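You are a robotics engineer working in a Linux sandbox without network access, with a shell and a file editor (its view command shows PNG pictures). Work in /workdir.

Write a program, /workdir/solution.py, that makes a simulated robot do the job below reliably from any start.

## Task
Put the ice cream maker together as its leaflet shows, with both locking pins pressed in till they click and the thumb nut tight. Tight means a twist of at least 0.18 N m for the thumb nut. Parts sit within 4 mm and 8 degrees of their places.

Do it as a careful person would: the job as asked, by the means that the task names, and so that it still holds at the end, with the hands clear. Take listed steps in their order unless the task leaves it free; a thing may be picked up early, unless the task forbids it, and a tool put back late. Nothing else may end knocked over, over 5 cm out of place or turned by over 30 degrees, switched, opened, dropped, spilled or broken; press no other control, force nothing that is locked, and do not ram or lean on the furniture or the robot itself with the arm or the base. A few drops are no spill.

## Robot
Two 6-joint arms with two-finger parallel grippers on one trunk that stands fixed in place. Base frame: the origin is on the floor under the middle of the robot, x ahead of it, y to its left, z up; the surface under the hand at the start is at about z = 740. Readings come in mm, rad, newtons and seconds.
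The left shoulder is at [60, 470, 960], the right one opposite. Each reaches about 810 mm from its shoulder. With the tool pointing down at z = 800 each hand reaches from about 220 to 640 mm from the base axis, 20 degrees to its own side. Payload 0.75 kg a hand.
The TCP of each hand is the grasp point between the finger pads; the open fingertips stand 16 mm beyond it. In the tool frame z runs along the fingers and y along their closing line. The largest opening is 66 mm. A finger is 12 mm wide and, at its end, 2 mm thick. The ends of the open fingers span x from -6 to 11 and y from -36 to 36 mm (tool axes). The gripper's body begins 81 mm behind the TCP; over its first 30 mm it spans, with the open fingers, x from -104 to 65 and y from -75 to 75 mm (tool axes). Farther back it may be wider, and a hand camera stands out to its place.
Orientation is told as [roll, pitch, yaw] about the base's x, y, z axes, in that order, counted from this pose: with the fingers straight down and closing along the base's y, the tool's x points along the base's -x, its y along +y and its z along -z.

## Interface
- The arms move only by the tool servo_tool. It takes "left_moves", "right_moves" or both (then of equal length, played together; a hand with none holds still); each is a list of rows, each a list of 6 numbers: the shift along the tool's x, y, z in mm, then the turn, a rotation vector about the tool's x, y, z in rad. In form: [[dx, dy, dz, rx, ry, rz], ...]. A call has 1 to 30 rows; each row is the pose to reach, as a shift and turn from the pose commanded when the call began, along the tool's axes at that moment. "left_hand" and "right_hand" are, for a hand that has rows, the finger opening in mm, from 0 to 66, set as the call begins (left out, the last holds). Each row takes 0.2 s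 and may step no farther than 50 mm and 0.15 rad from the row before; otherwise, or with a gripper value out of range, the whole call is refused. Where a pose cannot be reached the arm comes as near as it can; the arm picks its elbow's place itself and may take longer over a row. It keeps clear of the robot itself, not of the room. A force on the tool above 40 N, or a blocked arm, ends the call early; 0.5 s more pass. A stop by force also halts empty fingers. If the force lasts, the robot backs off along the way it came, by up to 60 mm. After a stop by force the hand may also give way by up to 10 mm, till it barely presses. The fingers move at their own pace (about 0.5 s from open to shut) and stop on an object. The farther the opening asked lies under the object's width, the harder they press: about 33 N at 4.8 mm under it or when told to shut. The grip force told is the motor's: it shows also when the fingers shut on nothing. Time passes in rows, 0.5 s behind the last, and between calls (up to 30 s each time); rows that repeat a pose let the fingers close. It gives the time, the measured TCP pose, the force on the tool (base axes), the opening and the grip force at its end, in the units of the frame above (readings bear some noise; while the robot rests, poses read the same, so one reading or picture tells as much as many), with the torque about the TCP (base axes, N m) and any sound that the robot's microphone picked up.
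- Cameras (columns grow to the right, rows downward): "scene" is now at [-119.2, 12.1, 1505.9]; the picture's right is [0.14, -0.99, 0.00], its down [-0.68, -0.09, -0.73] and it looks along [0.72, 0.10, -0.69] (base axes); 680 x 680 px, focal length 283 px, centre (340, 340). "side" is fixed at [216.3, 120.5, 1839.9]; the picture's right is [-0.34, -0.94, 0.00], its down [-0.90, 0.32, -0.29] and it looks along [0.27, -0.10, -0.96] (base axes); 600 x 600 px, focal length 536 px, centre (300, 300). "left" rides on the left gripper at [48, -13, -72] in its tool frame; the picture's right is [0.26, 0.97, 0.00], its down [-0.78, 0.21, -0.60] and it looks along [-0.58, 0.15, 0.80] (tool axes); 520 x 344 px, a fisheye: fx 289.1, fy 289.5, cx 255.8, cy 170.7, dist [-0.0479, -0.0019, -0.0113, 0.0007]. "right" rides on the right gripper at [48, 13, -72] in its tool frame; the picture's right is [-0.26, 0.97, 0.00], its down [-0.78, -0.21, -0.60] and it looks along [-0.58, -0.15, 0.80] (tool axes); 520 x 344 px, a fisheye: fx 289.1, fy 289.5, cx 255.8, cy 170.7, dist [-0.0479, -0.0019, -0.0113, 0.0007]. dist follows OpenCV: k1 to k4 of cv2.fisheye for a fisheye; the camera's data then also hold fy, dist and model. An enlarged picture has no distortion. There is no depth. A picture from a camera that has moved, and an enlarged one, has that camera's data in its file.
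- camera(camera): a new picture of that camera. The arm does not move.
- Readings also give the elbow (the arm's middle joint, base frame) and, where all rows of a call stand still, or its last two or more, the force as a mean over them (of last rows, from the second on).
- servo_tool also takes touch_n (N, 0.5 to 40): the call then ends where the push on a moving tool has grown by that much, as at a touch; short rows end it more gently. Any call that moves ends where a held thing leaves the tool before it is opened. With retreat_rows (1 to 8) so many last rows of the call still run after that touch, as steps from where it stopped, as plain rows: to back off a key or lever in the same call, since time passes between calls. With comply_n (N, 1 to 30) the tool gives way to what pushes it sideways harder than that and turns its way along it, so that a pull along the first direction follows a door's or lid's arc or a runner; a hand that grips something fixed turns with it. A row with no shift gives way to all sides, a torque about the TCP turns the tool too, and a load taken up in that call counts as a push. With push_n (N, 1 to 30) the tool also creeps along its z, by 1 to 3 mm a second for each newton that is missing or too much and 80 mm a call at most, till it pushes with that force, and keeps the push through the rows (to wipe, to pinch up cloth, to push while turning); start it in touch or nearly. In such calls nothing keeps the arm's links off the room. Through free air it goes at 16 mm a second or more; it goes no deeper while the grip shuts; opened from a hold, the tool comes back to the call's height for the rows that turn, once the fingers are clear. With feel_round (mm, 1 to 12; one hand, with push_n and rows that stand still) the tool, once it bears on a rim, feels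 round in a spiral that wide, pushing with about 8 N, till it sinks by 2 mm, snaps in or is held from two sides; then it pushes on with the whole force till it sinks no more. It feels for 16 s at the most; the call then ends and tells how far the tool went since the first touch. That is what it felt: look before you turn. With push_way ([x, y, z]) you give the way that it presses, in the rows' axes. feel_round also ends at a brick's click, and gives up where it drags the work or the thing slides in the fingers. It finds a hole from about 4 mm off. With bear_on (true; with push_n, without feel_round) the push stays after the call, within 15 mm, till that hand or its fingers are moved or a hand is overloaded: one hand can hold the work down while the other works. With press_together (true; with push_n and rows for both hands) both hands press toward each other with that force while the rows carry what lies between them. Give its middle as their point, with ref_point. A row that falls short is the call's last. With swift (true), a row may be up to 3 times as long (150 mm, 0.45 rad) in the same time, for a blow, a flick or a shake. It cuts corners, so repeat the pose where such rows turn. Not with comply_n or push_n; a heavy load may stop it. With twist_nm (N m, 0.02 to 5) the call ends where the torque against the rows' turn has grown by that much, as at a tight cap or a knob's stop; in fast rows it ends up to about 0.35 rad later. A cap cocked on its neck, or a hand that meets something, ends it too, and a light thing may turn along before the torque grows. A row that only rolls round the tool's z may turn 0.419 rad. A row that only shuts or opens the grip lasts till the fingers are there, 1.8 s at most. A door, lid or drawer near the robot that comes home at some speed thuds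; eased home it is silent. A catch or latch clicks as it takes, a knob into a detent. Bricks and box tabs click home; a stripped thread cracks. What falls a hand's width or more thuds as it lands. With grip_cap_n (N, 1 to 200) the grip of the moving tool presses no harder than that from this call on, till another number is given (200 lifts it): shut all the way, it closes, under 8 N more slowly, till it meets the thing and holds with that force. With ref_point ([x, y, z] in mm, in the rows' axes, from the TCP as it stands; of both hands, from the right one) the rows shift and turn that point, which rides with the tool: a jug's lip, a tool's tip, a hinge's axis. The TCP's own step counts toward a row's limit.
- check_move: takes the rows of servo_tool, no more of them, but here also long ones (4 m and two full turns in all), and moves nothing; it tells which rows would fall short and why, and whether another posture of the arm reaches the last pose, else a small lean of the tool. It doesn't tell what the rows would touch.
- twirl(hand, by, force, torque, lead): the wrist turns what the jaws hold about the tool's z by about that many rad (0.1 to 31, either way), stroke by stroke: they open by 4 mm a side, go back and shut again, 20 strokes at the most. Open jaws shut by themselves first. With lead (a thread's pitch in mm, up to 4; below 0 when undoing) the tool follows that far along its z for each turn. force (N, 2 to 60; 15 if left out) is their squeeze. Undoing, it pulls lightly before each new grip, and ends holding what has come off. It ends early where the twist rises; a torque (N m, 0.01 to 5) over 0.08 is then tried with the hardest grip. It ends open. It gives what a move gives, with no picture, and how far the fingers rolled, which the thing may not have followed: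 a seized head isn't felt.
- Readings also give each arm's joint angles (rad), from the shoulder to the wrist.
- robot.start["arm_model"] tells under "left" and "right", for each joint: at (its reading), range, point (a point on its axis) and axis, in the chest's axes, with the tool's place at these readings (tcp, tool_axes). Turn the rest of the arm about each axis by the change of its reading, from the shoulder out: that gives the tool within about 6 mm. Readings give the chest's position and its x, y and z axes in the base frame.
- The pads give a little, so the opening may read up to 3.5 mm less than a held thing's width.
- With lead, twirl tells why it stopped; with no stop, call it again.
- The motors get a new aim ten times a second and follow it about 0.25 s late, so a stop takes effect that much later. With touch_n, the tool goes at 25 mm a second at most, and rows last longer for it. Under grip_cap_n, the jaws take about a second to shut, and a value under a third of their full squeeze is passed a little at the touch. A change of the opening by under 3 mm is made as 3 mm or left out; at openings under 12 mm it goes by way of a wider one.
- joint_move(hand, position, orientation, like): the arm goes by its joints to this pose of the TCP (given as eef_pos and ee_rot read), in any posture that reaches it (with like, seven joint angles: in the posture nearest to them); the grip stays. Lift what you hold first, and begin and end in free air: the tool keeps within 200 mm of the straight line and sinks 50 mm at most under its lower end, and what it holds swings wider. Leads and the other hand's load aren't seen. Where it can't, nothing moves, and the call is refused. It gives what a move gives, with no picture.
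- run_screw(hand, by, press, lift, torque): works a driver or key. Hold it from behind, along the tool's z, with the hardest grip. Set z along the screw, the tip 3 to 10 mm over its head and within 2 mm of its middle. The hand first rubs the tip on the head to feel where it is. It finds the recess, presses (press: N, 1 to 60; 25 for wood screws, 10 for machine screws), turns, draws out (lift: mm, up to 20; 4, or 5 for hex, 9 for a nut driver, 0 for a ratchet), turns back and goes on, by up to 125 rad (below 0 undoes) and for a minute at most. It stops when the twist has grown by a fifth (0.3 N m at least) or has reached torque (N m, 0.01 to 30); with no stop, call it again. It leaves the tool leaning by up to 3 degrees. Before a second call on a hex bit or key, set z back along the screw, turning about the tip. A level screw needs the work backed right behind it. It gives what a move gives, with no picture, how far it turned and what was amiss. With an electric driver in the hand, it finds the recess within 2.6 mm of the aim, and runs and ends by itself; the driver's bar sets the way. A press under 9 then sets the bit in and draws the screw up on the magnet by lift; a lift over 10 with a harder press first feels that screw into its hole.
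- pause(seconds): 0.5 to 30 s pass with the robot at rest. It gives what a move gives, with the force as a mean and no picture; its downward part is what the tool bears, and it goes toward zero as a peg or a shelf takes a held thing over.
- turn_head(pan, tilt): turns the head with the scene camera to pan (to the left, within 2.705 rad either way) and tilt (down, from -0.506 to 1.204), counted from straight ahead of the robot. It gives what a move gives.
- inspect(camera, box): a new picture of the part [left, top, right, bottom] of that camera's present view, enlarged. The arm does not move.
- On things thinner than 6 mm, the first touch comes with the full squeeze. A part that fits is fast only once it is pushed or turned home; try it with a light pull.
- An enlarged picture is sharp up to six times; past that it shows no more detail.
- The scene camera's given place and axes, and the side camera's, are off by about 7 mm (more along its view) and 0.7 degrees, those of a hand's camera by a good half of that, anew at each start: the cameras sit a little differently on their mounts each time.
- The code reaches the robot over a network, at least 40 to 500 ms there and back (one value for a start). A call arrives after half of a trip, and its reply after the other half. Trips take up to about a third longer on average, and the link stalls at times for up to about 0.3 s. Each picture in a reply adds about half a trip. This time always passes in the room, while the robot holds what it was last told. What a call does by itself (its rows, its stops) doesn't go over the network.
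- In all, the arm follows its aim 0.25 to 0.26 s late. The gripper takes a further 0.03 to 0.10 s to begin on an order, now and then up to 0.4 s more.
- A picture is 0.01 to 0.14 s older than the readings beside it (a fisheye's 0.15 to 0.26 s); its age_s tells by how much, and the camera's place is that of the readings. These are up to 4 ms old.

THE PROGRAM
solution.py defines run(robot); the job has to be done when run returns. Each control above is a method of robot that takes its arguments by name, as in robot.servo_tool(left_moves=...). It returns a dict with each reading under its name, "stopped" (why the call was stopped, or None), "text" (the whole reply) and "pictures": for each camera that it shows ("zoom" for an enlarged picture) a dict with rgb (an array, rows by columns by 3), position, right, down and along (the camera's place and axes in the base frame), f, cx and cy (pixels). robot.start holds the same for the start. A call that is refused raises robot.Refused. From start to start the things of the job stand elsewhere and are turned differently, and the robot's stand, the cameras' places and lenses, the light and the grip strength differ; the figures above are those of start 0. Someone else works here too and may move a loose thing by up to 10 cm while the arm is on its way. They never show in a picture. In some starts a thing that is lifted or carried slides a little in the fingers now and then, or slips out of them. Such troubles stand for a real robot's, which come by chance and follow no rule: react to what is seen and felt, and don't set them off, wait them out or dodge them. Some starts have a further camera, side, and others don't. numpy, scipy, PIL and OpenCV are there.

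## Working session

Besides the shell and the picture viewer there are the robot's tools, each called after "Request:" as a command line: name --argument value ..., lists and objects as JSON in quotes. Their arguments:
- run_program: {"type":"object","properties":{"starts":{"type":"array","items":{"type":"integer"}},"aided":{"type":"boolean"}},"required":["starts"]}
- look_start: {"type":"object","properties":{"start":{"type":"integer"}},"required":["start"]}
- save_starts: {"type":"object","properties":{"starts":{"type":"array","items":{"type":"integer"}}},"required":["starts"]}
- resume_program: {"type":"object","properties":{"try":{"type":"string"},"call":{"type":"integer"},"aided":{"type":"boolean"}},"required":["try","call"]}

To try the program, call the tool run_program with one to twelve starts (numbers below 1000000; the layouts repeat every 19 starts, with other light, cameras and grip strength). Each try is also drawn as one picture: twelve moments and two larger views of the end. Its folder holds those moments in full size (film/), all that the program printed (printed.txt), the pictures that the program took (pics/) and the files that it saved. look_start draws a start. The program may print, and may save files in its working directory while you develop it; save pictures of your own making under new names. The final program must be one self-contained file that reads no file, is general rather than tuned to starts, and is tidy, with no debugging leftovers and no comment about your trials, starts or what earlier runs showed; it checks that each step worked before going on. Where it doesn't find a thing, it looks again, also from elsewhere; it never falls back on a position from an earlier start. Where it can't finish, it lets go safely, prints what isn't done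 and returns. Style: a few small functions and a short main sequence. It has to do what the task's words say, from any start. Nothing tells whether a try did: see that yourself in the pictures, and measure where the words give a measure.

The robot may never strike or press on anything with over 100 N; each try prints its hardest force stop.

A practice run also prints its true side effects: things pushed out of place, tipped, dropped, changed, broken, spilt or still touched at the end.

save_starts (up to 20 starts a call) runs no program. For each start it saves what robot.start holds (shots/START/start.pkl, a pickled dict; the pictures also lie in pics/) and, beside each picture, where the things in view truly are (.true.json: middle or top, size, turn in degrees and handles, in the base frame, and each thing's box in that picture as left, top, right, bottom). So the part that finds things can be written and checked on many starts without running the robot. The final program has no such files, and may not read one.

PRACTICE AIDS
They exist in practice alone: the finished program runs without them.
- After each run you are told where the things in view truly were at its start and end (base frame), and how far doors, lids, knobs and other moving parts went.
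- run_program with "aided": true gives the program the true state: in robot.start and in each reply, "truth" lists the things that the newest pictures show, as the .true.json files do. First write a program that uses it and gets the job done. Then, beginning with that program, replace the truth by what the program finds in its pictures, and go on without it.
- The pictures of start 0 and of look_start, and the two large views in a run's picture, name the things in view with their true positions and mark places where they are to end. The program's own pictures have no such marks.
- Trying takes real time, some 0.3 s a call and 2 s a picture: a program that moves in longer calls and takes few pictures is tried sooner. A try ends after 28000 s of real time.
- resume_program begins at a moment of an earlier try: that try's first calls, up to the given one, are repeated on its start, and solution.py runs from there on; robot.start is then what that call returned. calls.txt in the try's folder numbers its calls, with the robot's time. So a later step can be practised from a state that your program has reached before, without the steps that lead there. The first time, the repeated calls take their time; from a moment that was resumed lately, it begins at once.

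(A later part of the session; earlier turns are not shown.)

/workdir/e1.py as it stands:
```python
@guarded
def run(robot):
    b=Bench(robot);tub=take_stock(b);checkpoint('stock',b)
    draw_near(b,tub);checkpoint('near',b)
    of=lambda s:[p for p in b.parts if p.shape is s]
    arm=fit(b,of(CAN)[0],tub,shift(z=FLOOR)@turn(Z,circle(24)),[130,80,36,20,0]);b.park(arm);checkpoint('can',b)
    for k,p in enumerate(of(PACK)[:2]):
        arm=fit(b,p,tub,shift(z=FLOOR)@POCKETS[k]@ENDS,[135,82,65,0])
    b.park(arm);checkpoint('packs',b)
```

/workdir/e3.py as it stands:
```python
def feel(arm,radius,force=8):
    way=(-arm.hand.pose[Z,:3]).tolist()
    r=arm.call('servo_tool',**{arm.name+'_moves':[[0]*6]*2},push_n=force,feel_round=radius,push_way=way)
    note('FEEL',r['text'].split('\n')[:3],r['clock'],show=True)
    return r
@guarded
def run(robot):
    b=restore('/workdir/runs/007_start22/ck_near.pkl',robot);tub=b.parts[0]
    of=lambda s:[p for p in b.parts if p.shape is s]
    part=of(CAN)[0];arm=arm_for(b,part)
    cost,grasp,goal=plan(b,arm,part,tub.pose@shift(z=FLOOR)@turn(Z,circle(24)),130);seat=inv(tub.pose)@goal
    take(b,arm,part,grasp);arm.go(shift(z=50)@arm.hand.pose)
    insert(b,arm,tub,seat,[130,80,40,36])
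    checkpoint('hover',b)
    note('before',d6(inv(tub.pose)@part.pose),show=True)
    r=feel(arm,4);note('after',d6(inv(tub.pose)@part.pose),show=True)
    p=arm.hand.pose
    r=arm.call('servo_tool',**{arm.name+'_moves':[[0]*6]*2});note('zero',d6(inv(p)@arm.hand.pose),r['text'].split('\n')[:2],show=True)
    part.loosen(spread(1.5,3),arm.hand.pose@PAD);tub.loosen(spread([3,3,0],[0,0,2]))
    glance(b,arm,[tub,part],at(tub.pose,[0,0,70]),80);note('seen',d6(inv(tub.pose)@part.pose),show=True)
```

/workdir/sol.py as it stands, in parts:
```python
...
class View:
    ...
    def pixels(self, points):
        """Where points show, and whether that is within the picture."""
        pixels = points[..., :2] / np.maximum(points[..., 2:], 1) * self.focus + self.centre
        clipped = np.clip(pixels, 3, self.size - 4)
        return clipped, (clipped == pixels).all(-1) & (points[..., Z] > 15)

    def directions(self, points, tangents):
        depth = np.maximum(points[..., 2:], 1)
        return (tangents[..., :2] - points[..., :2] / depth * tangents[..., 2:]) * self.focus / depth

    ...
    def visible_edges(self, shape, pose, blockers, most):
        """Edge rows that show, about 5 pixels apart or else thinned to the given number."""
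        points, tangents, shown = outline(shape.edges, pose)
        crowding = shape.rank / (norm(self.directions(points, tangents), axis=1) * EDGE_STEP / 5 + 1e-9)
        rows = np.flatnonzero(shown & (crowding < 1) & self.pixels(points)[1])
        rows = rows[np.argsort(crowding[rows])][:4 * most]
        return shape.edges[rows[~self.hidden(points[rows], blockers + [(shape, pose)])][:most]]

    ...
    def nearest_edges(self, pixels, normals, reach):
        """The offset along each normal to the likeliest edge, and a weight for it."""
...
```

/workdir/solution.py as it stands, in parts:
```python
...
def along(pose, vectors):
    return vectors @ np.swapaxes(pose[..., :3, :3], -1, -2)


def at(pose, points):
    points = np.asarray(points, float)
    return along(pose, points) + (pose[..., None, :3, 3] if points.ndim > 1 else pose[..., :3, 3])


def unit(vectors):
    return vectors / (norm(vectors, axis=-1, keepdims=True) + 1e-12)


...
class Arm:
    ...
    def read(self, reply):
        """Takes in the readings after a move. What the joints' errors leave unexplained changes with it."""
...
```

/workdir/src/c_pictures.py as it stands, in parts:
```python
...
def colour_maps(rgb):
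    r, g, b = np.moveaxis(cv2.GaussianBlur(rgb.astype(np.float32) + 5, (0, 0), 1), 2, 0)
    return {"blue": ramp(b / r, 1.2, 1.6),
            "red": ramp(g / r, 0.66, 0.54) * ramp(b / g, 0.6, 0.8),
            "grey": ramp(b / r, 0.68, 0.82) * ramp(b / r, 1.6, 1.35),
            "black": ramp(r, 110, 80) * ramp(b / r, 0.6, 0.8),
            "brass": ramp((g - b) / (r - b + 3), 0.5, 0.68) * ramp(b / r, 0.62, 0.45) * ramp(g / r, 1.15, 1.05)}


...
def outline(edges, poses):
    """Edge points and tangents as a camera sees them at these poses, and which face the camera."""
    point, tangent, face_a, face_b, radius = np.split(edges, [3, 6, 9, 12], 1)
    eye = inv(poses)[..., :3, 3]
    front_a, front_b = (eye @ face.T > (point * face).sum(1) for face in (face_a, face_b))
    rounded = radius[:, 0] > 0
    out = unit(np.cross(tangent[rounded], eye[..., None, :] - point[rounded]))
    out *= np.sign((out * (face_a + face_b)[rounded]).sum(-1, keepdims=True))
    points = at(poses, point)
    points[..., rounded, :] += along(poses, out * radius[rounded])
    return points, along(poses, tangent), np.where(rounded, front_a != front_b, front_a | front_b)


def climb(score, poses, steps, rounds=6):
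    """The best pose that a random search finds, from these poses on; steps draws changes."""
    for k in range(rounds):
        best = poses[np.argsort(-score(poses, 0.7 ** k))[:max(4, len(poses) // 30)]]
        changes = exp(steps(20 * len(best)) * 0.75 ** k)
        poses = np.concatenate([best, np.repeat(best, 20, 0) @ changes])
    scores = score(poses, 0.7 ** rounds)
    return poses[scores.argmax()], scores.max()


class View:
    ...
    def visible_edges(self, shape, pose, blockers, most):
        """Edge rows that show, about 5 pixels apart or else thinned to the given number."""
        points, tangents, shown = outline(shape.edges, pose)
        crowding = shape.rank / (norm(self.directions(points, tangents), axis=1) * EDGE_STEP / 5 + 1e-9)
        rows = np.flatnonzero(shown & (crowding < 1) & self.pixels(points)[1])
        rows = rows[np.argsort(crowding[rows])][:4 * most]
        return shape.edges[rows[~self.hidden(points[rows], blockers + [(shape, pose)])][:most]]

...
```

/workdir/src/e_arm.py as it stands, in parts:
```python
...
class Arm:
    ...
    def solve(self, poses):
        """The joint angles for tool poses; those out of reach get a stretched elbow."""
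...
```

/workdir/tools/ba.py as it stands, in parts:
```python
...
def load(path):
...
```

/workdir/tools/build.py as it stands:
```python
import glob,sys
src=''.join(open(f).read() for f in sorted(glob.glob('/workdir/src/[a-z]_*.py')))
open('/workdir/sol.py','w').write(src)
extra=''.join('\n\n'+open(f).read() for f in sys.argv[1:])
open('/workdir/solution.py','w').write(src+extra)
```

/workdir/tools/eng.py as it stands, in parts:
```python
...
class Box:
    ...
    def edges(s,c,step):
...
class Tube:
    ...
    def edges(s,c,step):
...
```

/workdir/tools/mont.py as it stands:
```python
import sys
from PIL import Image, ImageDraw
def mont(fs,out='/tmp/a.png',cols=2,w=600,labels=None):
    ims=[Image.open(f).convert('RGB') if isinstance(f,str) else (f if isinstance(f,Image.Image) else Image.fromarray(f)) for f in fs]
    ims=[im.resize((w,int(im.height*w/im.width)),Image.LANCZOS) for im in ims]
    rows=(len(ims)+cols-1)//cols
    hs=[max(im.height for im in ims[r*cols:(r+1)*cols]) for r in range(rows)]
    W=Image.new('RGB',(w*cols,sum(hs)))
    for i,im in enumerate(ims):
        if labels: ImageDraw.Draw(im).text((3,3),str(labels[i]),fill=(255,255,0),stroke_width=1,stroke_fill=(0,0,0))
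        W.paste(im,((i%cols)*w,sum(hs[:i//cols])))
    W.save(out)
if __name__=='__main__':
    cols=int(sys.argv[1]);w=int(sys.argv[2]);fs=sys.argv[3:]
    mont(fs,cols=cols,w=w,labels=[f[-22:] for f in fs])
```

Request:
resume_program --try "runs/007_start22" --call 45 --aided true

```text
start 22: the program ran to its end; ended at 187 s after 25 calls; force stops 0; side effects: ic can is still touched; picture: runs/011_start22/film.png
truly, at the start (base frame, mm): ice cream tub middle [500.0, 34.0, 818.0], turned 11.0 degrees; ice pack middle [431.0, 318.0, 808.0], turned -105.0 degrees; ice pack middle [496.0, 390.0, 808.0], turned 99.0 degrees; ice pack middle [555.0, 275.0, 808.0], turned 0.0 degrees; ice pack middle [555.0, 215.0, 808.0], turned 0.0 degrees; cream can middle [482.0, -202.0, 803.0], turned 2.0 degrees; dasher middle [646.0, -259.0, 825.0], turned -128.0 degrees; cream can lid middle [385.0, -168.0, 757.0], turned -93.0 degrees; cross bar middle [333.0, 396.0, 760.0], turned -72.0 degrees; hand crank middle [402.0, -316.0, 775.0], turned 70.0 degrees; locking pin middle [475.0, 322.0, 757.0], turned -123.0 degrees; locking pin middle [608.0, 367.0, 753.0], turned -14.0 degrees; thumb nut middle [438.0, 262.0, 754.0], turned 91.0 degrees; cream can tray middle [441.0, -237.0, 753.0], turned -93.0 degrees; ice pack tray middle [470.0, 305.0, 755.0], turned -90.0 degrees
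truly, at the end (base frame, mm): ice cream tub middle [318.0, -4.0, 818.0], turned 10.0 degrees; ice pack middle [431.0, 318.0, 808.0], turned -105.0 degrees; ice pack middle [496.0, 390.0, 808.0], turned 99.0 degrees; ice pack middle [555.0, 275.0, 808.0], turned 0.0 degrees; ice pack middle [555.0, 215.0, 808.0], turned 0.0 degrees; cream can middle [323.0, -1.0, 869.0], turned 42.0 degrees; dasher middle [646.0, -259.0, 825.0], turned -128.0 degrees; cream can lid middle [385.0, -168.0, 757.0], turned -93.0 degrees; cross bar middle [333.0, 396.0, 760.0], turned -72.0 degrees; hand crank middle [402.0, -316.0, 775.0], turned 70.0 degrees; locking pin middle [475.0, 322.0, 757.0], turned -123.0 degrees; locking pin middle [608.0, 367.0, 753.0], turned -14.0 degrees; thumb nut middle [438.0, 262.0, 754.0], turned 91.0 degrees; cream can tray middle [441.0, -237.0, 753.0], turned -93.0 degrees; ice pack tray middle [470.0, 305.0, 755.0], turned -90.0 degrees
before [  19.51  -10.05   62.32    2.47   -0.24 -135.92]
FEEL ['clock: 185.8', 'left_eef_pos: [296.8, 560.5, 1083.2]', 'left_ee_rot: [0.005, 0.0, -0.037]'] 185.80
after [  19.98   -7.11   60.88    1.99    0.8  -135.85]
zero [-0.09  0.02  0.03 -0.   -0.    0.  ] ['clock: 186.8', 'left_eef_pos: [296.8, 560.5, 1083.2]']
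seen [  14.87   -7.19   59.09   -2.11    4.02 -138.25]
calls 25 pics 13 clock 186.80 real 95
```

```bash
cd /workdir && cut -c1-230 runs/011_start22/log.txt; cd runs/011_start22; python3 ../../tools/mont.py 4 400 v00[3-9].jpg v01*.jpg
```

```text
[0 0] plan right can cost 0.55 w 2.40 18.40 pitch 0 q [ 0.56  0.48  1.59  0.    1.07 -1.67] [ 1.07  0.59  1.39 -0.    1.17 -1.71] 5.7s
[1 140] move right 23 [ 445. -227.  910.] err [ 0.44 -0.6   4.67] dq [-0.14 -0.52 -0.09  0.12  0.27 -0.35] F [-2.5, -0.2, 1.7] w 18.10
[2 140]   pic 1 right f667 can 0.99 [-0.92  0.99  0.13 -0.15  0.07 -0.34]
[2 140]   pic 1 right f667 tray 0.90 [ 0.1  -0.94 -0.05 -0.14 -0.01 -0.01]
[3 142] move right 3 [ 447. -227.  880.] err [ 1.03 -0.42 -0.05] dq [-0.05  0.    0.01 -0.16 -0.21 -0.06] F [-4.7, -3.9, -1.3] w 18.10
[4 144] move right 3 [ 447. -226.  858.] err [1.47 0.09 1.81] dq [-0.04 -0.11 -0.19 -0.14  0.01 -0.07] F [2.7, 1.7, 1.9] w 18.10
[5 144]   pic 2 right f403 can 1.00 [-0.78  0.5   0.18 -0.1   0.08 -0.23]
[5 144]   pic 2 right f403 tub 1.00 [ 0.03 -0.29 -0.71 -0.06 -0.05  0.04]
[5 144]   pic 2 right f403 tray 0.94 [-0.12 -0.62  0.36  0.08  0.05 -0.07]
[6 147] move right 1 [ 446. -225.  856.] err [0.63 0.69 0.23] dq [-0.   -0.02  0.    0.1  -0.25 -0.05] F [5.2, 3.7, 1.2] w 18.10
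[7 147]   pic 3 right f390 can 1.00 [ 0.25  0.06 -0.04 -0.02 -0.03  0.01]
[7 147]   pic 3 right f390 tub 1.00 [-0.17 -0.07  0.03  0.   -0.01  0.03]
[7 147]   pic 3 right f390 tray 0.92 [-0.15 -0.03  0.08  0.02  0.04 -0.02]
[8 149] grip right 0 2.10 32.50 [4.5, 2.5, 1.8]
[9 151] move right 5 [ 445. -226.  894.] err [ -1.18  -0.48 -11.96] dq [ 0.08  1.28  0.31 -0.12 -0.5   0.22] F [1.6, 1.1, -5.2] w 2.10
[10 156] move right 13 [297. -39. 988.] err [-0.03 -0.43 -2.1 ] dq [ 0.07 -0.    0.39 -0.22 -0.31 -0.34] F [1.9, 2.5, -0.9] w 2.20
[12 156]   pic 4 right f590 tub 0.80 [-0.73  0.54 -1.22 -0.06  0.17 -0.19]
[12 156]   pic 4 right f590 can 0.87 [ 1.75  3.87 -4.18  4.53 -2.57 -0.49]
[12 156]   pic 5 scene f1643 tub 0.70 [-0.23  0.01  0.16  0.03 -0.01 -0.02]
[12 156]   pic 5 scene f1643 can 0.24 [ 0. -0.  0.  0.  0. -0.]
[12 156] glance [0.8  0.87] [('can', [3.9, -10.9, 135.4, -0.5, -6.8, -134.8])] tub [311.9  -7.9 739.7  -0.   -0.1   9.2]
[12 156]    inhand [ -10.07  -27.19 -114.04    5.71    0.66   74.38]
[13 160] move right 6 [296. -40. 934.] err [-1.16 -0.59 -8.04] dq [ 0.13  0.87  0.05 -0.14  0.14  0.13] F [3.5, 6.8, -1.8] w 2.20
[15 160]   pic 6 right f562 tub 0.78 [ 0.18  0.17 -0.39 -0.01  0.13 -0.06]
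[15 160]   pic 6 right f562 can 0.80 [ 0.24 -0.01  0.01 -0.05 -0.2   0.  ]
[15 160]   pic 7 scene f1657 tub 0.69 [-0.26 -0.01  0.13  0.02  0.   -0.06]
[15 160]   pic 7 scene f1657 can 0.29 [-0.  0. -0. -0.  0.  0.]
[15 160] glance [0.78 0.8 ] [('can', [-3.3, -2.7, 81.7, -1.3, -0.8, -134.8])] tub [311.7  -7.9 739.7   0.   -0.1   9.1]
[15 160]    inhand [  -9.88  -26.78 -114.04    5.8     0.47   74.4 ]
[16 164] move right 5 [314. -48. 913.] err [17.31 -8.79 11.15] dq [-1.8  -1.15 -0.3  -1.16  0.44 -0.35] F [3.8, -8.8, 7.9] w 2.90
[18 164]   pic 8 right f688 tub 0.71 [ 0.31  0.57 -0.34  0.02  0.    0.  ]
[18 164]   pic 8 right f688 can 0.26 [-0.  0.  0.  0.  0. -0.]
[18 164]   pic 9 scene f1643 tub 0.67 [-0.12  0.04  0.1   0.01 -0.   -0.  ]
[18 164]   pic 9 scene f1643 can 0.29 [ 0. -0.  0.  0.  0.  0.]
[18 164] glance [0.71 0.29] [('can', [18.0, -12.3, 61.8, 1.8, -0.6, -136.0])] tub [311.7  -7.7 739.7   0.   -0.1   9.1]
[18 164]    inhand [  -9.89  -26.77 -114.01    5.8     0.47   74.42]
[19 168] move right 4 [314. -47. 913.] err [17.65 -7.92 15.24] dq [-1.8  -1.61 -0.29 -1.08  0.3  -0.49] F [5.2, -12.1, 10.4] w 2.90
[21 168]   pic 10 right f704 tub 0.62 [-0.02  0.03 -0.19  0.01 -0.   -0.  ]
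[21 168]   pic 10 right f704 can 0.27 [ 0. -0.  0. -0.  0.  0.]
[21 168]   pic 11 scene f1643 tub 0.67 [-0.08 -0.01  0.08 -0.    0.   -0.01]
[21 168]   pic 11 scene f1643 can 0.41 [-0.  0.  0.  0.  0.  0.]
[21 168] glance [0.67 0.41] [('can', [19.5, -10.1, 62.3, 2.5, -0.2, -135.9])] tub [311.7  -7.7 739.8   0.   -0.1   9. ]
[21 168]    inhand [  -9.88  -26.77 -114.01    5.8     0.46   74.43]
[21 168] CHECKPOINT hover call 21
[21 168] before [  19.51  -10.05   62.32    2.47   -0.24 -135.92]
[22 186] FEEL ['clock: 185.8', 'left_eef_pos: [296.8, 560.5, 1083.2]', 'left_ee_rot: [0.005, 0.0, -0.037]'] 185.80
[22 186] after [  19.98   -7.11   60.88    1.99    0.8  -135.85]
[23 187] zero [-0.09  0.02  0.03 -0.   -0.    0.  ] ['clock: 186.8', 'left_eef_pos: [296.8, 560.5, 1083.2]']
[25 187]   pic 12 right f612 tub 0.64 [ 0.04  0.47 -0.24  0.07  0.   -0.03]
[25 187]   pic 12 right f612 can 0.53 [ 0.97 -0.12 -2.24 -3.5  -1.99 -2.57]
[25 187]   pic 13 scene f1657 tub 0.65 [ 0.    0.15  0.06  0.   -0.    0.  ]
[25 187]   pic 13 scene f1657 can 0.28 [ 0. -0.  0.  0.  0.  0.]
[25 187] glance [0.65 0.53] [('can', [14.9, -7.2, 59.1, -2.1, 4.0, -138.3])] tub [311.7  -7.2 739.8   0.   -0.1   9. ]
[25 187]    inhand [  -5.71  -24.81 -116.24    4.07   -3.37   71.72]
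[25 187] seen [  14.87   -7.19   59.09   -2.11    4.02 -138.25]
[25 187] calls 25 pics 13 clock 186.80 real 95
```

View /tmp/a.png

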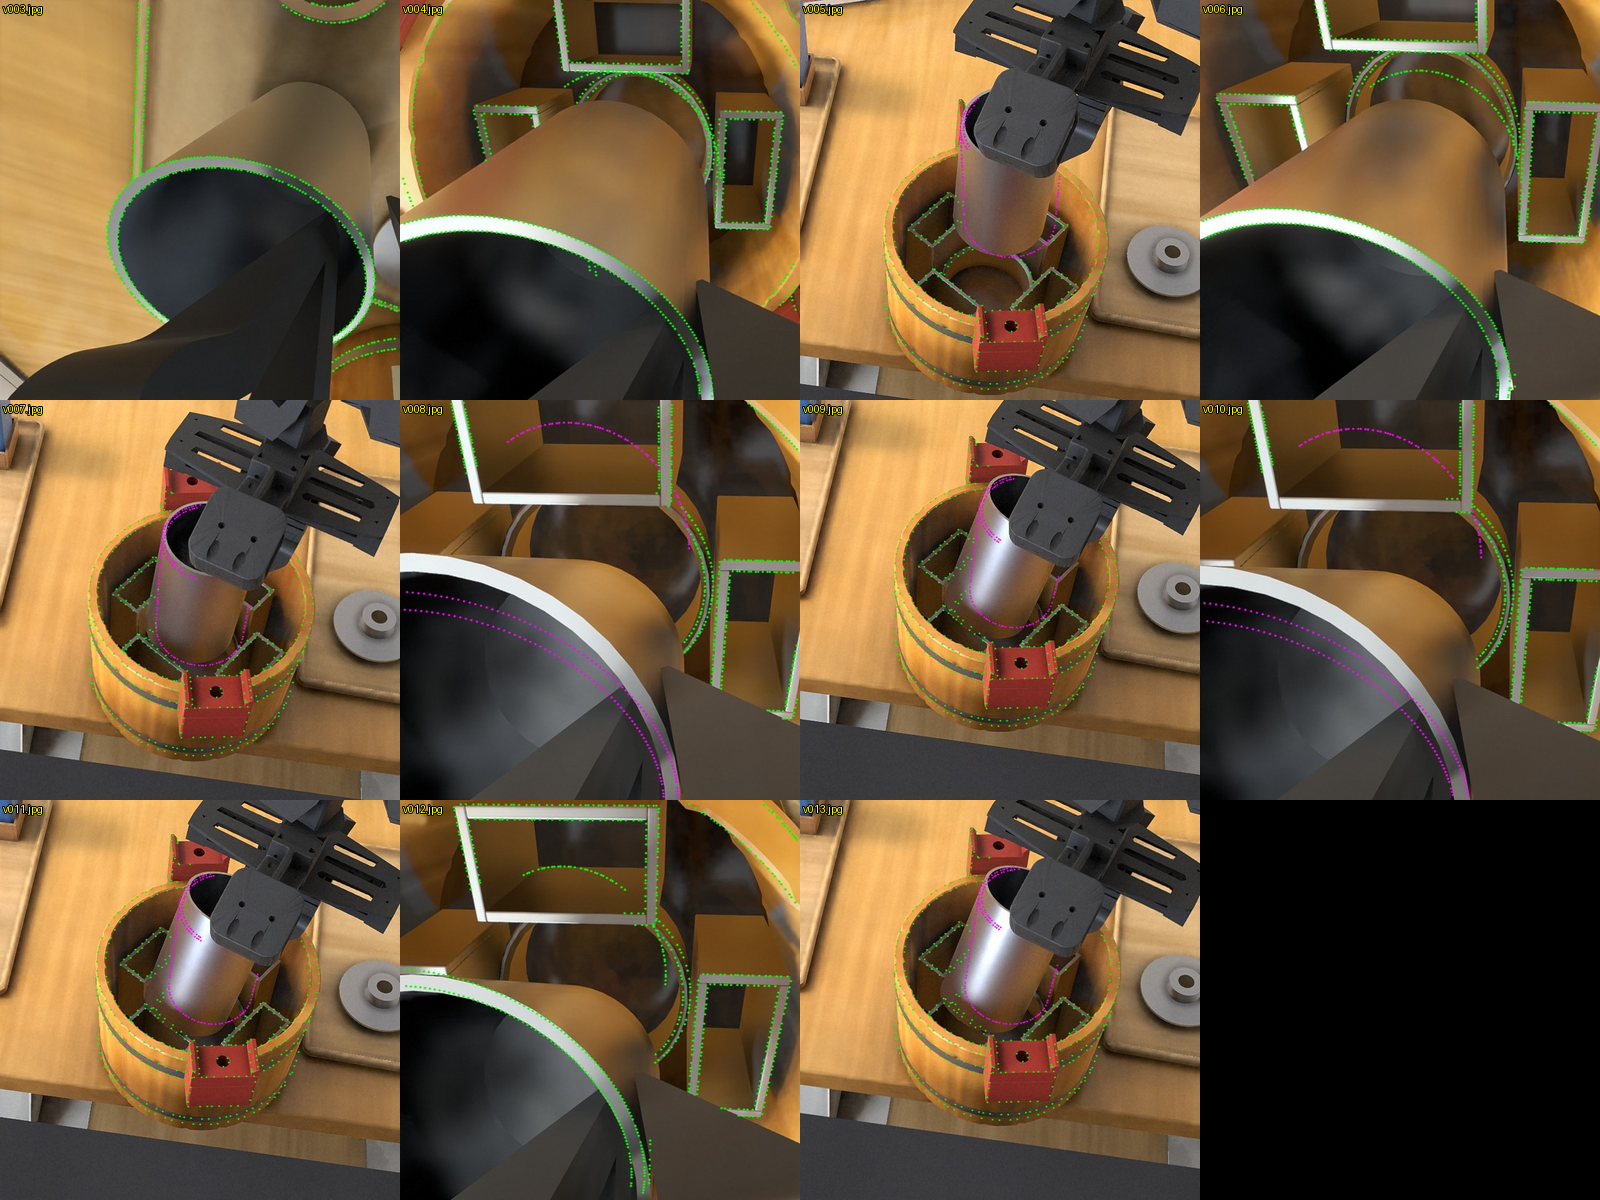

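```bash
cd /workdir && python3 - <<'E'
s=open('src/c_pictures.py').read()
old=s[s.index("    rounded = radius[:, 0] > 0"):s.index("def climb")]
new='''    rounded = radius[:, 0] > 0
    out = np.cross(tangent[rounded], eye[..., None, :] - point[rounded])
    near = np.minimum(radius[rounded] / norm(out, axis=-1, keepdims=True), 1)
    out, toward = unit(out), unit(np.cross(out, tangent[rounded]))
    out *= np.sign((out * (face_a + face_b)[rounded]).sum(-1, keepdims=True))
    points = at(poses, point)
    points[..., rounded, :] += along(poses, (out * np.sqrt(1 - near ** 2) + toward * near) * radius[rounded])
    return points, along(poses, tangent), np.where(rounded, front_a != front_b, front_a | front_b)


'''
s=s.replace(old,new)
s=s.replace("""        return shape.edges[rows[~self.hidden(points[rows], blockers + [(shape, pose)])][:most]]""",
"""        points = points[rows]
        hidden = self.hidden(points, [(shape, pose)]) | self.hidden(points - 3 * unit(points), blockers)
        return shape.edges[rows[~hidden][:most]]""")
s=s.replace('(r - b + 3)','(abs(r - b) + 3)')
open('src/c_pictures.py','w').write(s)
E
cat > tools/replay.py <<'E'
import sys,os,pickle,cv2,shutil
run=os.path.abspath(sys.argv[1]);src=open('/workdir/solution.py').read()
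st,rec=pickle.load(open(run+'/rec.pkl','rb'))
shutil.rmtree('/tmp/rp',ignore_errors=True);os.makedirs('/tmp/rp');os.chdir('/tmp/rp')
class R:
    start=st;i=0
    class Refused(Exception):pass
    def __getattr__(s,k):
        def f(**kw):
            while s.i<len(rec) and rec[s.i][0]!=k and rec[s.i][0]=='inspect': s.i+=1
            if s.i>=len(rec) or rec[s.i][0]!=k: raise SystemExit('diverged at %d: %s'%(s.i,k))
            r=dict(rec[s.i][2]);s.i+=1
            r['pictures']={n:{**p,'rgb':cv2.imdecode(p['rgb'],1)} for n,p in r['pictures'].items()};return r
        return f
G={'__name__':'solution'};exec(compile(src,'solution.py','exec'),G);G['run'](R())
E
python3 tools/build.py tools/dev.py e3.py; time python3 tools/replay.py runs/011_start22; grep -E "can |inhand" /tmp/rp/log.txt | cut -c1-150;cd /tmp/rp; python3 /workdir/tools/mont.py 4 400 v00[3-9].jpg v010.jpg
```

```text
before [  17.41   -0.52   67.27    3.62    6.37 -135.45]
FEEL ['clock: 185.8', 'left_eef_pos: [296.8, 560.5, 1083.2]', 'left_ee_rot: [0.005, 0.0, -0.037]'] 185.80
after [  17.92    2.37   65.95    3.14    7.43 -135.37]
zero [-0.09  0.02  0.04  0.   -0.    0.  ] ['clock: 186.8', 'left_eef_pos: [296.8, 560.5, 1083.2]']
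seen [   9.54    5.61   64.39   -1.95   12.99 -136.12]
calls 25 pics 13 clock 186.80 real 14
[0 0] plan right can cost 0.55 w 2.40 18.40 pitch 0 q [ 0.56  0.48  1.59  0.    1.07 -1.67] [ 1.07  0.59  1.39 -0.    1.17 -1.71] 5.3s
[2 140]   pic 1 right f667 can 0.97 [-0.9   0.89  0.11 -0.22  0.05 -0.41]
[5 144]   pic 2 right f403 can 0.98 [-0.83  0.53  0.18 -0.07  0.12 -0.25]
[7 147]   pic 3 right f390 can 0.97 [ 0.24  0.02 -0.04 -0.05 -0.02 -0.04]
[12 156]   pic 4 right f590 can 0.96 [-0.66 -0.27 -0.04 -0.08  0.04  0.03]
[12 156]   pic 5 scene f1643 can 0.98 [0.01 0.33 0.15 0.18 0.09 0.03]
[12 156]    inhand [  -3.07  -34.45 -110.1     0.1     0.01   74.72]
[15 160]   pic 6 right f562 can 0.96 [ 0.05 -0.07 -0.04 -0.14 -0.08 -0.02]
[15 160]   pic 7 scene f1657 can 0.81 [-0.13  0.07  0.05  0.15  0.01  0.03]
[15 160]    inhand [  -2.94  -34.39 -110.14    0.09   -0.09   74.76]
[18 164]   pic 8 right f688 can 0.15 [-0.  0.  0.  0. -0. -0.]
[18 164]   pic 9 scene f1643 can 0.29 [-0.  0. -0. -0. -0.  0.]
[18 164]    inhand [  -2.94  -34.38 -110.1     0.09   -0.08   74.8 ]
[21 168]   pic 10 right f704 can 0.25 [ 0. -0. -0.  0. -0.  0.]
[21 168]   pic 11 scene f1643 can 0.42 [ 0. -0.  0.  0.  0.  0.]
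[21 168]    inhand [  -2.94  -34.38 -110.11    0.09   -0.08   74.8 ]
[25 187]   pic 12 right f612 can 0.57 [ 1.03 -2.57 -2.62 -5.46 -1.98 -1.43]
[25 187]   pic 13 scene f1657 can 0.28 [-0. -0.  0.  0. -0. -0.]
[25 187]    inhand [   5.62  -33.65 -112.43   -3.27   -5.32   73.31]
real	0m14.985s
user	0m19.172s
sys	0m0.502s
```

```bash
cd /workdir && sed -i "s/note('FEEL',r\['text'\].split('\\\\n')\[:3\],r\['clock'\],show=True)/note('FEEL',[l for l in r['text'].split('\\\\n') if not l.startswith(('left','right','chest','head','truth'))],show=True)/" e3.py && grep FEEL e3.py && python3 tools/build.py tools/dev.py e3.py
```

```text
    note('FEEL',[l for l in r['text'].split('\n') if not l.startswith(('left','right','chest','head','truth'))],show=True)
```

Request:
resume_program --try "runs/007_start22" --call 45

```text
start 22: the program ran to its end; ended at 183 s after 23 calls; force stops 0; side effects: ic can is still touched; picture: runs/012_start22/film.png
truly, at the start (base frame, mm): ice cream tub middle [500.0, 34.0, 818.0], turned 11.0 degrees; ice pack middle [431.0, 318.0, 808.0], turned -105.0 degrees; ice pack middle [496.0, 390.0, 808.0], turned 99.0 degrees; ice pack middle [555.0, 275.0, 808.0], turned 0.0 degrees; ice pack middle [555.0, 215.0, 808.0], turned 0.0 degrees; cream can middle [482.0, -202.0, 803.0], turned 2.0 degrees; dasher middle [646.0, -259.0, 825.0], turned -128.0 degrees; cream can lid middle [385.0, -168.0, 757.0], turned -93.0 degrees; cross bar middle [333.0, 396.0, 760.0], turned -72.0 degrees; hand crank middle [402.0, -316.0, 775.0], turned 70.0 degrees; locking pin middle [475.0, 322.0, 757.0], turned -123.0 degrees; locking pin middle [608.0, 367.0, 753.0], turned -14.0 degrees; thumb nut middle [438.0, 262.0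, 754.0], turned 91.0 degrees; cream can tray middle [441.0, -237.0, 753.0], turned -93.0 degrees; ice pack tray middle [470.0, 305.0, 755.0], turned -90.0 degrees
truly, at the end (base frame, mm): ice cream tub middle [318.0, -4.0, 818.0], turned 10.0 degrees; ice pack middle [431.0, 318.0, 808.0], turned -105.0 degrees; ice pack middle [496.0, 390.0, 808.0], turned 99.0 degrees; ice pack middle [555.0, 275.0, 808.0], turned 0.0 degrees; ice pack middle [555.0, 215.0, 808.0], turned 0.0 degrees; cream can middle [320.0, -7.0, 834.0], turned 35.0 degrees; dasher middle [646.0, -259.0, 825.0], turned -128.0 degrees; cream can lid middle [385.0, -168.0, 757.0], turned -93.0 degrees; cross bar middle [333.0, 396.0, 760.0], turned -72.0 degrees; hand crank middle [402.0, -316.0, 775.0], turned 70.0 degrees; locking pin middle [475.0, 322.0, 757.0], turned -123.0 degrees; locking pin middle [608.0, 367.0, 753.0], turned -14.0 degrees; thumb nut middle [438.0, 262.0, 754.0], turned 91.0 degrees; cream can tray middle [441.0, -237.0, 753.0], turned -93.0 degrees; ice pack tray middle [470.0, 305.0, 755.0], turned -90.0 degrees
before [   0.68    1.24   46.62    0.37    0.11 -135.  ]
FEEL ['clock: 181.1', 'the right tool went since the first touch: [1.8, -5.7, -7.4]', 'stopped in row 2 (right hand): it sank and bears again, or is held from two sides; the commanded pose is now the measured one']
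after [   4.52   -3.09   36.45    1.22    0.11 -135.05]
zero [ 0.01 -0.01  0.13 -0.   -0.01 -0.  ] ['clock: 182.1', 'left_eef_pos: [296.8, 560.5, 1083.2]']
seen [  -0.95   -0.58   37.68   -1.14    3.27 -134.73]
calls 23 pics 12 clock 182.10 real 89
```

```bash
cd /workdir && tail -n +13 runs/012_start22/log.txt | grep -v pic | cut -c1-200; python3 - <<'E'
import pickle
st,rec=pickle.load(open('/workdir/runs/012_start22/rec.pkl','rb'))
for k,kw,r in rec:
    if 'feel_round' in kw: print(r['text'])
E
```

```text
[10 153] glance [0.8  0.98] [('can', [2.9, -1.8, 141.0, -0.0, -0.4, -135.1])] tub [312.   -7.9 739.8   0.   -0.1   9.2]
[10 153]    inhand [  -3.13  -34.35 -110.49    0.1    -0.13   73.46]
[11 157] move right 7 [296. -41. 939.] err [-0.87 -1.49 -1.16] dq [ 0.09 -0.24  0.62 -0.23 -0.28  0.14] F [2.4, 5.1, 0.1] w 2.50
[13 157] glance [0.78 0.95] [('can', [-1.3, -1.7, 89.2, 0.0, -0.2, -134.8])] tub [312.   -8.  739.7  -0.   -0.1   9. ]
[13 157]    inhand [  -3.06  -34.3  -110.59    0.13   -0.17   73.54]
[14 161] move right 5 [296. -40. 898.] err [-1.58 -0.54 -1.79] dq [ 0.11  0.02  0.32  0.06 -0.12  0.11] F [-4.1, -6.2, -2.8] w 2.50
[16 161] glance [0.72 0.98] [('can', [-2.4, -0.6, 48.4, -0.3, 0.1, -135.0])] tub [311.9  -8.  739.7   0.   -0.1   9. ]
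[16 161]    inhand [  -2.84  -34.26 -110.71    0.09   -0.3    73.58]
[17 164] move right 1 [297. -38. 897.] err [0.46 1.38 0.45] dq [ 0.05  0.06 -0.18 -0.06 -0.17  0.11] F [3.7, 5.4, 1.0] w 2.50
[19 164] glance [0.71 0.94] [('can', [0.7, 1.2, 46.6, 0.4, 0.1, -135.0])] tub [311.8  -8.  739.8   0.   -0.1   9. ]
[19 164]    inhand [  -2.82  -34.2  -110.74    0.1    -0.32   73.59]
[19 164] CHECKPOINT hover call 19
[19 164] before [   0.68    1.24   46.62    0.37    0.11 -135.  ]
[20 181] TEXT servo_tool ["right joints allow a turn about the tool's z of: [4.712, -1.222]", 'the right tool went since the first touch: [1.8, -5.7, -7.4]', 'stopped in row 2 (right hand): it sank an
[20 181] FEEL ['clock: 181.1', 'the right tool went since the first touch: [1.8, -5.7, -7.4]', 'stopped in row 2 (right hand): it sank and bears again, or is held from two sides; the commanded pose is
[20 181] after [   4.52   -3.09   36.45    1.22    0.11 -135.05]
[21 182] zero [ 0.01 -0.01  0.13 -0.   -0.01 -0.  ] ['clock: 182.1', 'left_eef_pos: [296.8, 560.5, 1083.2]']
[23 182] glance [0.76 0.94] [('can', [-1.0, -0.6, 37.7, -1.1, 3.3, -134.7])] tub [311.9  -7.9 739.8   0.   -0.1   9. ]
[23 182]    inhand [   2.55  -34.27 -109.61   -1.91   -2.81   73.7 ]
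[23 182] seen [  -0.95   -0.58   37.68   -1.14    3.27 -134.73]
clock: 181.1
left_eef_pos: [296.7, 560.6, 1083.2]
left_ee_rot: [0.005, 0.0, -0.037]
left_ft_force: [0.2, 0.4, 0.6]
left_mean force: [0.1, 0.1, -0.05]
left_ft_torque: [-0.01, 0.0, 0.04]
left_gripper_width: 66.0
left_grip_force: 0.1
left_joint angles: [-0.361, -0.347, 0.0, 1.85, -0.005, 1.639, -0.398]
left_elbow: [17.0, 453.8, 1261.8]
right_eef_pos: [299.7, -29.3, 886.1]
right_ee_rot: [-0.091, -0.017, 2.836]
right_ft_force: [0.7, 0.1, -0.8]
right_mean force: [0.05, -5.77, 10.51]
right_ft_torque: [-0.14, 0.19, 0.0]
right_gripper_width: 2.4
right_grip_force: 32.9
right_joint angles: [1.059, 0.531, 0.0, 1.395, 0.038, 1.131, -1.792]
right_elbow: [158.9, -293.0, 1189.0]
right joints allow a turn about the tool's z of: [4.712, -1.222]
the right tool went since the first touch: [1.8, -5.7, -7.4]
chest position: [0.1, 0.2, 959.9]
chest axes: [[1.0, 0.0, 0.0], [0.0, 1.0, 0.0], [0.0, 0.0, 1.0]]
head pan, tilt: [0.15, 0.909]
stopped in row 2 (right hand): it sank and bears again, or is held from two sides; the commanded pose is now the measured one
```

```bash
cd /workdir && cat >> tools/replay.py <<'E'
E
python3 - <<'E'
s=open('/workdir/tools/replay.py').read()
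s=s.replace("G['run'](R())","""
if len(sys.argv)>2:
    import numpy as np
    T=G['Bench'].track;OUT=[]
    def t(self,view,body):
        q=T(self,view,body);inv=np.linalg.inv;sh=body.shape
        if q and q>.55:
            p=inv(view.pose)@body.pose
            bl=[(x.shape,inv(view.pose)@x.pose) for x in self.parts if x is not body]+[b for b in view.blockers if b[0] is not sh]
            groups=[(i,j,r) for i,s_ in enumerate(sh.solids) for j,r in enumerate(s_.edges)]
            E=view.visible_edges(sh,p,bl,3000)
            if len(E):
                key={r.tobytes():(i,j) for i,j,R_ in groups for r in R_};gid=[key[r.tobytes()] for r in E]
                pts,tan,_=G['outline'](E,p);n=G['unit'](view.directions(pts,tan))[:,::-1]*[-1,1]
                reach=float(np.clip(1.0*view.focus/np.median(pts[:,2]),2,6))
                off,w=view.nearest_edges(view.pixels(pts)[0],n,reach)
                pull=np.c_[n,-(n*pts[:,:2]).sum(1)/pts[:,2]]*view.focus/pts[:,2:]@p[:3,:3]
                OUT.append(([k for k,v in G['_SH'].items() if v is sh][0],view.camera.name,np.array(gid),E,pull,off,w,G['at'](inv(p),pts)))
        return q
    G['Bench'].track=t
try: G['run'](R())
finally:
    if len(sys.argv)>2: pickle.dump(OUT,open(sys.argv[2],'wb'))
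""")
open('/workdir/tools/replay.py','w').write(s)
E
cat > tools/dims.py <<'E'
import sys,pickle,numpy as np,collections
np.set_printoptions(precision=1,suppress=True,linewidth=200)
D=collections.defaultdict(list)
for f in sys.argv[2:]:
    for name,cam,gid,E,pull,off,w,P in pickle.load(open(f,'rb')):
        if name not in sys.argv[1].split(','): continue
        for g in set(map(tuple,gid)):
            m=(gid==g).all(1);e=E[m]
            if e[0,12]>0:
                A=np.c_[(pull[m]*(P[m]-e[:,:3])).sum(1)/e[0,12],np.zeros(m.sum())]
            else: A=np.c_[(pull[m]*e[:,6:9]).sum(1),(pull[m]*e[:,9:12]).sum(1)]
            D[(name,)+g].append((A,off[m],w[m],e))
for k in sorted(D):
    A,o,w,e=[np.concatenate([d[i] for d in D[k]]) for i in range(4)]
    if w.sum()<40: continue
    x=np.zeros(2)
    for s in(4,3,2,1.5,1,1,1):
        W=w/(1+((o-A@x)/s)**2)**2;H=A.T*W@A;x=np.linalg.solve(H+.5*np.eye(2),A.T@(W*o))
    sd=np.sqrt(np.diag(np.linalg.inv(H/20+1e-3*np.eye(2))))
    print(k[0],int(k[1]),int(k[2]),'at',e[0,:3],'a',e[0,6:9],'b',e[0,9:12],'r',e[0,12],'d %.2f %.2f'%tuple(x),'sd %.1f %.1f'%tuple(sd),'inl %.2f n %d'%(W.sum()/len(W),len(W)))
E
python3 tools/replay.py runs/012_start22 /tmp/o1.pkl >/dev/null; python3 tools/build.py tools/dev.py e1.py;  python3 tools/replay.py runs/007_start22 /tmp/o2.pkl;python3 tools/dims.py TUB,CAN /tmp/o1.pkl /tmp/o2.pkl
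```

```text
CAN 0 0 at [-5.8 35.5  0. ] a [-0.2  1.   0. ] b [-0. -0. -1.] r 0.0 d 0.10 -1.26 sd 0.1 0.7 inl 0.74 n 415
CAN 0 1 at [ 27.5 -23.2 115. ] a [ 0.8 -0.6  0. ] b [0. 0. 1.] r 0.0 d -0.02 0.03 sd 0.0 0.1 inl 0.85 n 899
CAN 0 3 at [ 0.   0.  22.9] a [0. 1. 0.] b [-1.  0.  0.] r 36.0 d 0.01 0.00 sd 0.0 31.6 inl 0.81 n 316
CAN 0 4 at [ 0.  0. 70.] a [-1.  0.  0.] b [-0. -1.  0.] r 36.0 d 0.09 0.00 sd 0.2 31.6 inl 0.81 n 138
CAN 0 5 at [ 0.   0.  55.4] a [-0. -1.  0.] b [ 1. -0.  0.] r 36.0 d 0.01 0.00 sd 0.1 31.6 inl 0.47 n 242
CAN 0 6 at [ 32.9  -7.  115. ] a [ 1.  -0.2  0. ] b [0. 0. 1.] r 0.0 d 0.07 -0.03 sd 0.0 0.1 inl 0.84 n 836
TUB 0 0 at [ -5.1 -88.5 125.5] a [-0.1 -1.   0. ] b [0. 0. 1.] r 0.0 d 0.25 1.08 sd 0.1 0.3 inl 0.57 n 793
TUB 0 1 at [ 0.  0. 34.] a [1. 0. 0.] b [0. 1. 0.] r 88.6 d -0.74 0.00 sd 0.4 31.6 inl 0.29 n 95
TUB 0 3 at [ 0.   0.  45.8] a [-1.  0.  0.] b [-0. -1.  0.] r 88.6 d -0.64 0.00 sd 0.4 31.6 inl 0.31 n 96
TUB 0 5 at [ 62.5  52.8 125.5] a [0.8 0.6 0. ] b [0. 0. 1.] r 0.0 d 0.11 -0.09 sd 0.1 0.2 inl 0.60 n 827
TUB 1 0 at [  2.8 -40.9  41.5] a [ 0.1 -1.   0. ] b [0. 0. 1.] r 0.0 d -0.61 2.13 sd 0.3 1.4 inl 0.29 n 272
TUB 1 1 at [-32.5 -19.7  41.5] a [-0.9 -0.5  0. ] b [0. 0. 1.] r 0.0 d -0.02 -0.26 sd 0.2 0.9 inl 0.43 n 266
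TUB 2 0 at [ 64.1 -62.1  21.6] a [ 0.7 -0.7  0. ] b [-0. -0. -1.] r 0.0 d -0.52 -3.32 sd 0.6 1.5 inl 0.37 n 542
TUB 2 1 at [ 38.  -80.7  31.9] a [ 0.4 -0.9  0. ] b [0. 0. 1.] r 0.0 d 0.12 0.16 sd 0.4 1.1 inl 0.14 n 576
TUB 3 0 at [-22.9  86.2  96. ] a [-0.3  1.   0. ] b [-0. -0. -1.] r 0.0 d -0.00 -0.58 sd 0.3 0.9 inl 0.71 n 410
TUB 3 1 at [-50.1  73.8 106.5] a [-0.6  0.8  0. ] b [0. 0. 1.] r 0.0 d 0.11 0.18 sd 0.3 0.7 inl 0.70 n 468
TUB 4 0 at [54.  15.2 85.5] a [ 0.7 -0.7  0. ] b [-0. -0.  1.] r 0.0 d 0.02 0.09 sd 0.2 0.9 inl 0.91 n 80
TUB 4 1 at [19.  57.8 85.5] a [-0.7  0.7 -0. ] b [-0. -0.  1.] r 0.0 d -0.07 -0.46 sd 4.6 8.7 inl 0.94 n 62
TUB 4 2 at [67.8 31.9 85.5] a [ 0.7  0.7 -0. ] b [-0. -0.  1.] r 0.0 d 0.12 -0.45 sd 1.6 3.2 inl 0.89 n 140
TUB 4 3 at [46.3 12.4 85.5] a [-0.7 -0.7  0. ] b [-0. -0.  1.] r 0.0 d 0.13 0.21 sd 1.2 2.4 inl 0.86 n 93
TUB 4 4 at [53.9 19.7 85.5] a [ 0.7 -0.7  0. ] b [-0. -0.  1.] r 0.0 d 0.29 -0.44 sd 0.2 1.0 inl 0.90 n 64
TUB 4 5 at [19.2 53.4 85.5] a [-0.7  0.7 -0. ] b [-0. -0.  1.] r 0.0 d 0.33 0.05 sd 5.2 9.7 inl 0.96 n 43
TUB 4 6 at [58.9 36.3 85.5] a [ 0.7  0.7 -0. ] b [-0. -0.  1.] r 0.0 d -0.06 0.12 sd 1.7 3.4 inl 0.92 n 127
TUB 4 7 at [47.8 15.5 85.5] a [-0.7 -0.7  0. ] b [-0. -0.  1.] r 0.0 d 0.18 -0.13 sd 1.3 2.7 inl 0.88 n 84
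TUB 5 0 at [-16.6  55.4  85.5] a [0.7 0.7 0. ] b [-0. -0.  1.] r 0.0 d 0.04 0.01 sd 5.0 12.4 inl 0.88 n 53
TUB 5 3 at [-25.   33.7  85.5] a [ 0.7 -0.7  0. ] b [-0. -0.  1.] r 0.0 d -0.09 0.10 sd 3.4 6.8 inl 0.95 n 115
TUB 5 4 at [-21.1  55.3  85.5] a [0.7 0.7 0. ] b [-0. -0.  1.] r 0.0 d 0.20 -0.22 sd 5.4 13.5 inl 0.80 n 48
TUB 5 7 at [-21.7  41.5  85.5] a [ 0.7 -0.7  0. ] b [-0. -0.  1.] r 0.0 d 0.05 -0.45 sd 3.4 6.8 inl 0.98 n 110
TUB 6 0 at [-53.  -14.3  85.5] a [-0.7  0.7  0. ] b [-0. -0.  1.] r 0.0 d 0.25 -0.36 sd 0.5 1.1 inl 0.97 n 42
TUB 6 1 at [-18.1 -56.8  85.5] a [ 0.7 -0.7 -0. ] b [-0. -0.  1.] r 0.0 d 0.05 -0.04 sd 0.1 0.4 inl 0.92 n 142
TUB 6 2 at [-50.3 -49.4  85.5] a [-0.7 -0.7 -0. ] b [-0. -0.  1.] r 0.0 d -0.13 -0.50 sd 0.2 0.9 inl 0.92 n 117
TUB 6 3 at [-41.5 -17.2  85.5] a [0.7 0.7 0. ] b [-0. -0.  1.] r 0.0 d -0.03 -0.29 sd 0.1 0.8 inl 0.88 n 220
TUB 6 5 at [-18.3 -52.5  85.5] a [ 0.7 -0.7 -0. ] b [-0. -0.  1.] r 0.0 d 0.29 -0.29 sd 0.2 0.5 inl 0.85 n 120
TUB 6 6 at [-58.  -37.2  85.5] a [-0.7 -0.7 -0. ] b [-0. -0.  1.] r 0.0 d 0.21 -0.77 sd 0.2 0.7 inl 0.87 n 150
TUB 6 7 at [-32.8 -30.4  85.5] a [0.7 0.7 0. ] b [-0. -0.  1.] r 0.0 d 0.24 -0.83 sd 0.1 0.8 inl 0.93 n 205
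TUB 7 0 at [ 15.7 -54.4  85.5] a [-0.7 -0.7  0. ] b [-0. -0.  1.] r 0.0 d -0.02 -1.13 sd 0.1 1.6 inl 0.85 n 123
TUB 7 1 at [ 64.5 -25.7  85.5] a [ 0.7  0.7 -0. ] b [-0. -0.  1.] r 0.0 d -0.06 0.07 sd 0.6 1.5 inl 0.97 n 96
TUB 7 3 at [ 26.  -32.7  85.5] a [-0.7  0.7  0. ] b [-0. -0.  1.] r 0.0 d 0.05 -0.51 sd 0.1 1.0 inl 0.79 n 196
TUB 7 4 at [ 20.1 -54.4  85.5] a [-0.7 -0.7  0. ] b [-0. -0.  1.] r 0.0 d 0.30 -0.50 sd 0.2 2.1 inl 0.91 n 99
TUB 7 5 at [ 60.  -25.8  85.5] a [ 0.7  0.7 -0. ] b [-0. -0.  1.] r 0.0 d 0.21 0.10 sd 0.6 1.6 inl 0.97 n 84
TUB 7 6 at [ 35.8 -59.4  85.5] a [ 0.7 -0.7 -0. ] b [-0. -0.  1.] r 0.0 d 0.08 -0.81 sd 0.2 1.1 inl 0.97 n 42
TUB 7 7 at [ 39.1 -24.1  85.5] a [-0.7  0.7  0. ] b [-0. -0.  1.] r 0.0 d 0.23 0.41 sd 0.1 1.2 inl 0.90 n 174
TUB 9 0 at [-86.9  23.1 110.9] a [1. 0. 0.] b [ 0.  1. -0.] r 0.0 d 0.01 0.45 sd 20.3 4.2 inl 0.74 n 60
TUB 9 3 at [-86.9  -7.5 148.3] a [1. 0. 0.] b [ 0. -0.  1.] r 0.0 d 0.01 -0.30 sd 2.7 4.7 inl 0.86 n 100
TUB 9 4 at [-112.5   23.1  124.5] a [-1. -0. -0.] b [ 0.  1. -0.] r 0.0 d -0.28 0.19 sd 17.5 3.9 inl 0.68 n 66
TUB 9 5 at [-112.5  -23.1  139.4] a [-1. -0. -0.] b [-0. -1.  0.] r 0.0 d -0.25 0.76 sd 12.2 4.4 inl 0.55 n 58
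TUB 9 6 at [-112.5    8.2  102. ] a [-1. -0. -0.] b [-0.  0. -1.] r 0.0 d -0.02 0.15 sd 2.3 4.5 inl 0.77 n 117
TUB 9 7 at [-112.5  -21.1  148.3] a [-1. -0. -0.] b [ 0. -0.  1.] r 0.0 d 0.28 -0.66 sd 2.6 4.8 inl 0.53 n 129
TUB 9 8 at [-108.5   23.1  102. ] a [ 0.  1. -0.] b [-0.  0. -1.] r 0.0 d 0.66 0.07 sd 3.3 29.9 inl 0.84 n 61
TUB 9 9 at [-106.4   23.1  148.3] a [ 0.  1. -0.] b [ 0. -0.  1.] r 0.0 d -0.73 0.06 sd 3.5 29.5 inl 0.78 n 55
TUB 9 12 at [-101.1   -4.2  148.3] a [-0.2 -1.   0. ] b [0. 0. 1.] r 0.0 d 0.24 0.01 sd 0.3 0.7 inl 0.84 n 72
TUB 12 6 at [-103.1   23.1  156. ] a [ 0.  1. -0.] b [ 0. -0.  1.] r 0.0 d 0.14 -0.06 sd 3.6 29.6 inl 0.79 n 58
TUB 12 7 at [-92.3  18.5 156. ] a [-0. -1.  0.] b [ 0. -0.  1.] r 0.0 d -0.05 -0.05 sd 3.9 30.7 inl 0.72 n 55
TUB 13 6 at [-88.2 -18.5 156. ] a [ 0.  1. -0.] b [ 0. -0.  1.] r 0.0 d 1.03 -0.23 sd 5.6 29.5 inl 0.71 n 61
TUB 13 7 at [-100.4  -23.1  156. ] a [-0. -1.  0.] b [ 0. -0.  1.] r 0.0 d 1.24 0.27 sd 5.8 29.4 inl 0.65 n 60diverged at 5: inspect
```

```bash
cd /workdir/runs/012_start22; ls; python3 /workdir/tools/mont.py 3 640 v003.jpg v004.jpg v005.jpg v009.jpg v011.jpg v012.jpg
```

```text
calls.txt
ck_hover.pkl
film
film.png
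log.txt
pics
printed.txt
rec.pkl
solution.py
v001.jpg
v002.jpg
v003.jpg
v004.jpg
v005.jpg
v006.jpg
v007.jpg
v008.jpg
v009.jpg
v010.jpg
v011.jpg
v012.jpg
```

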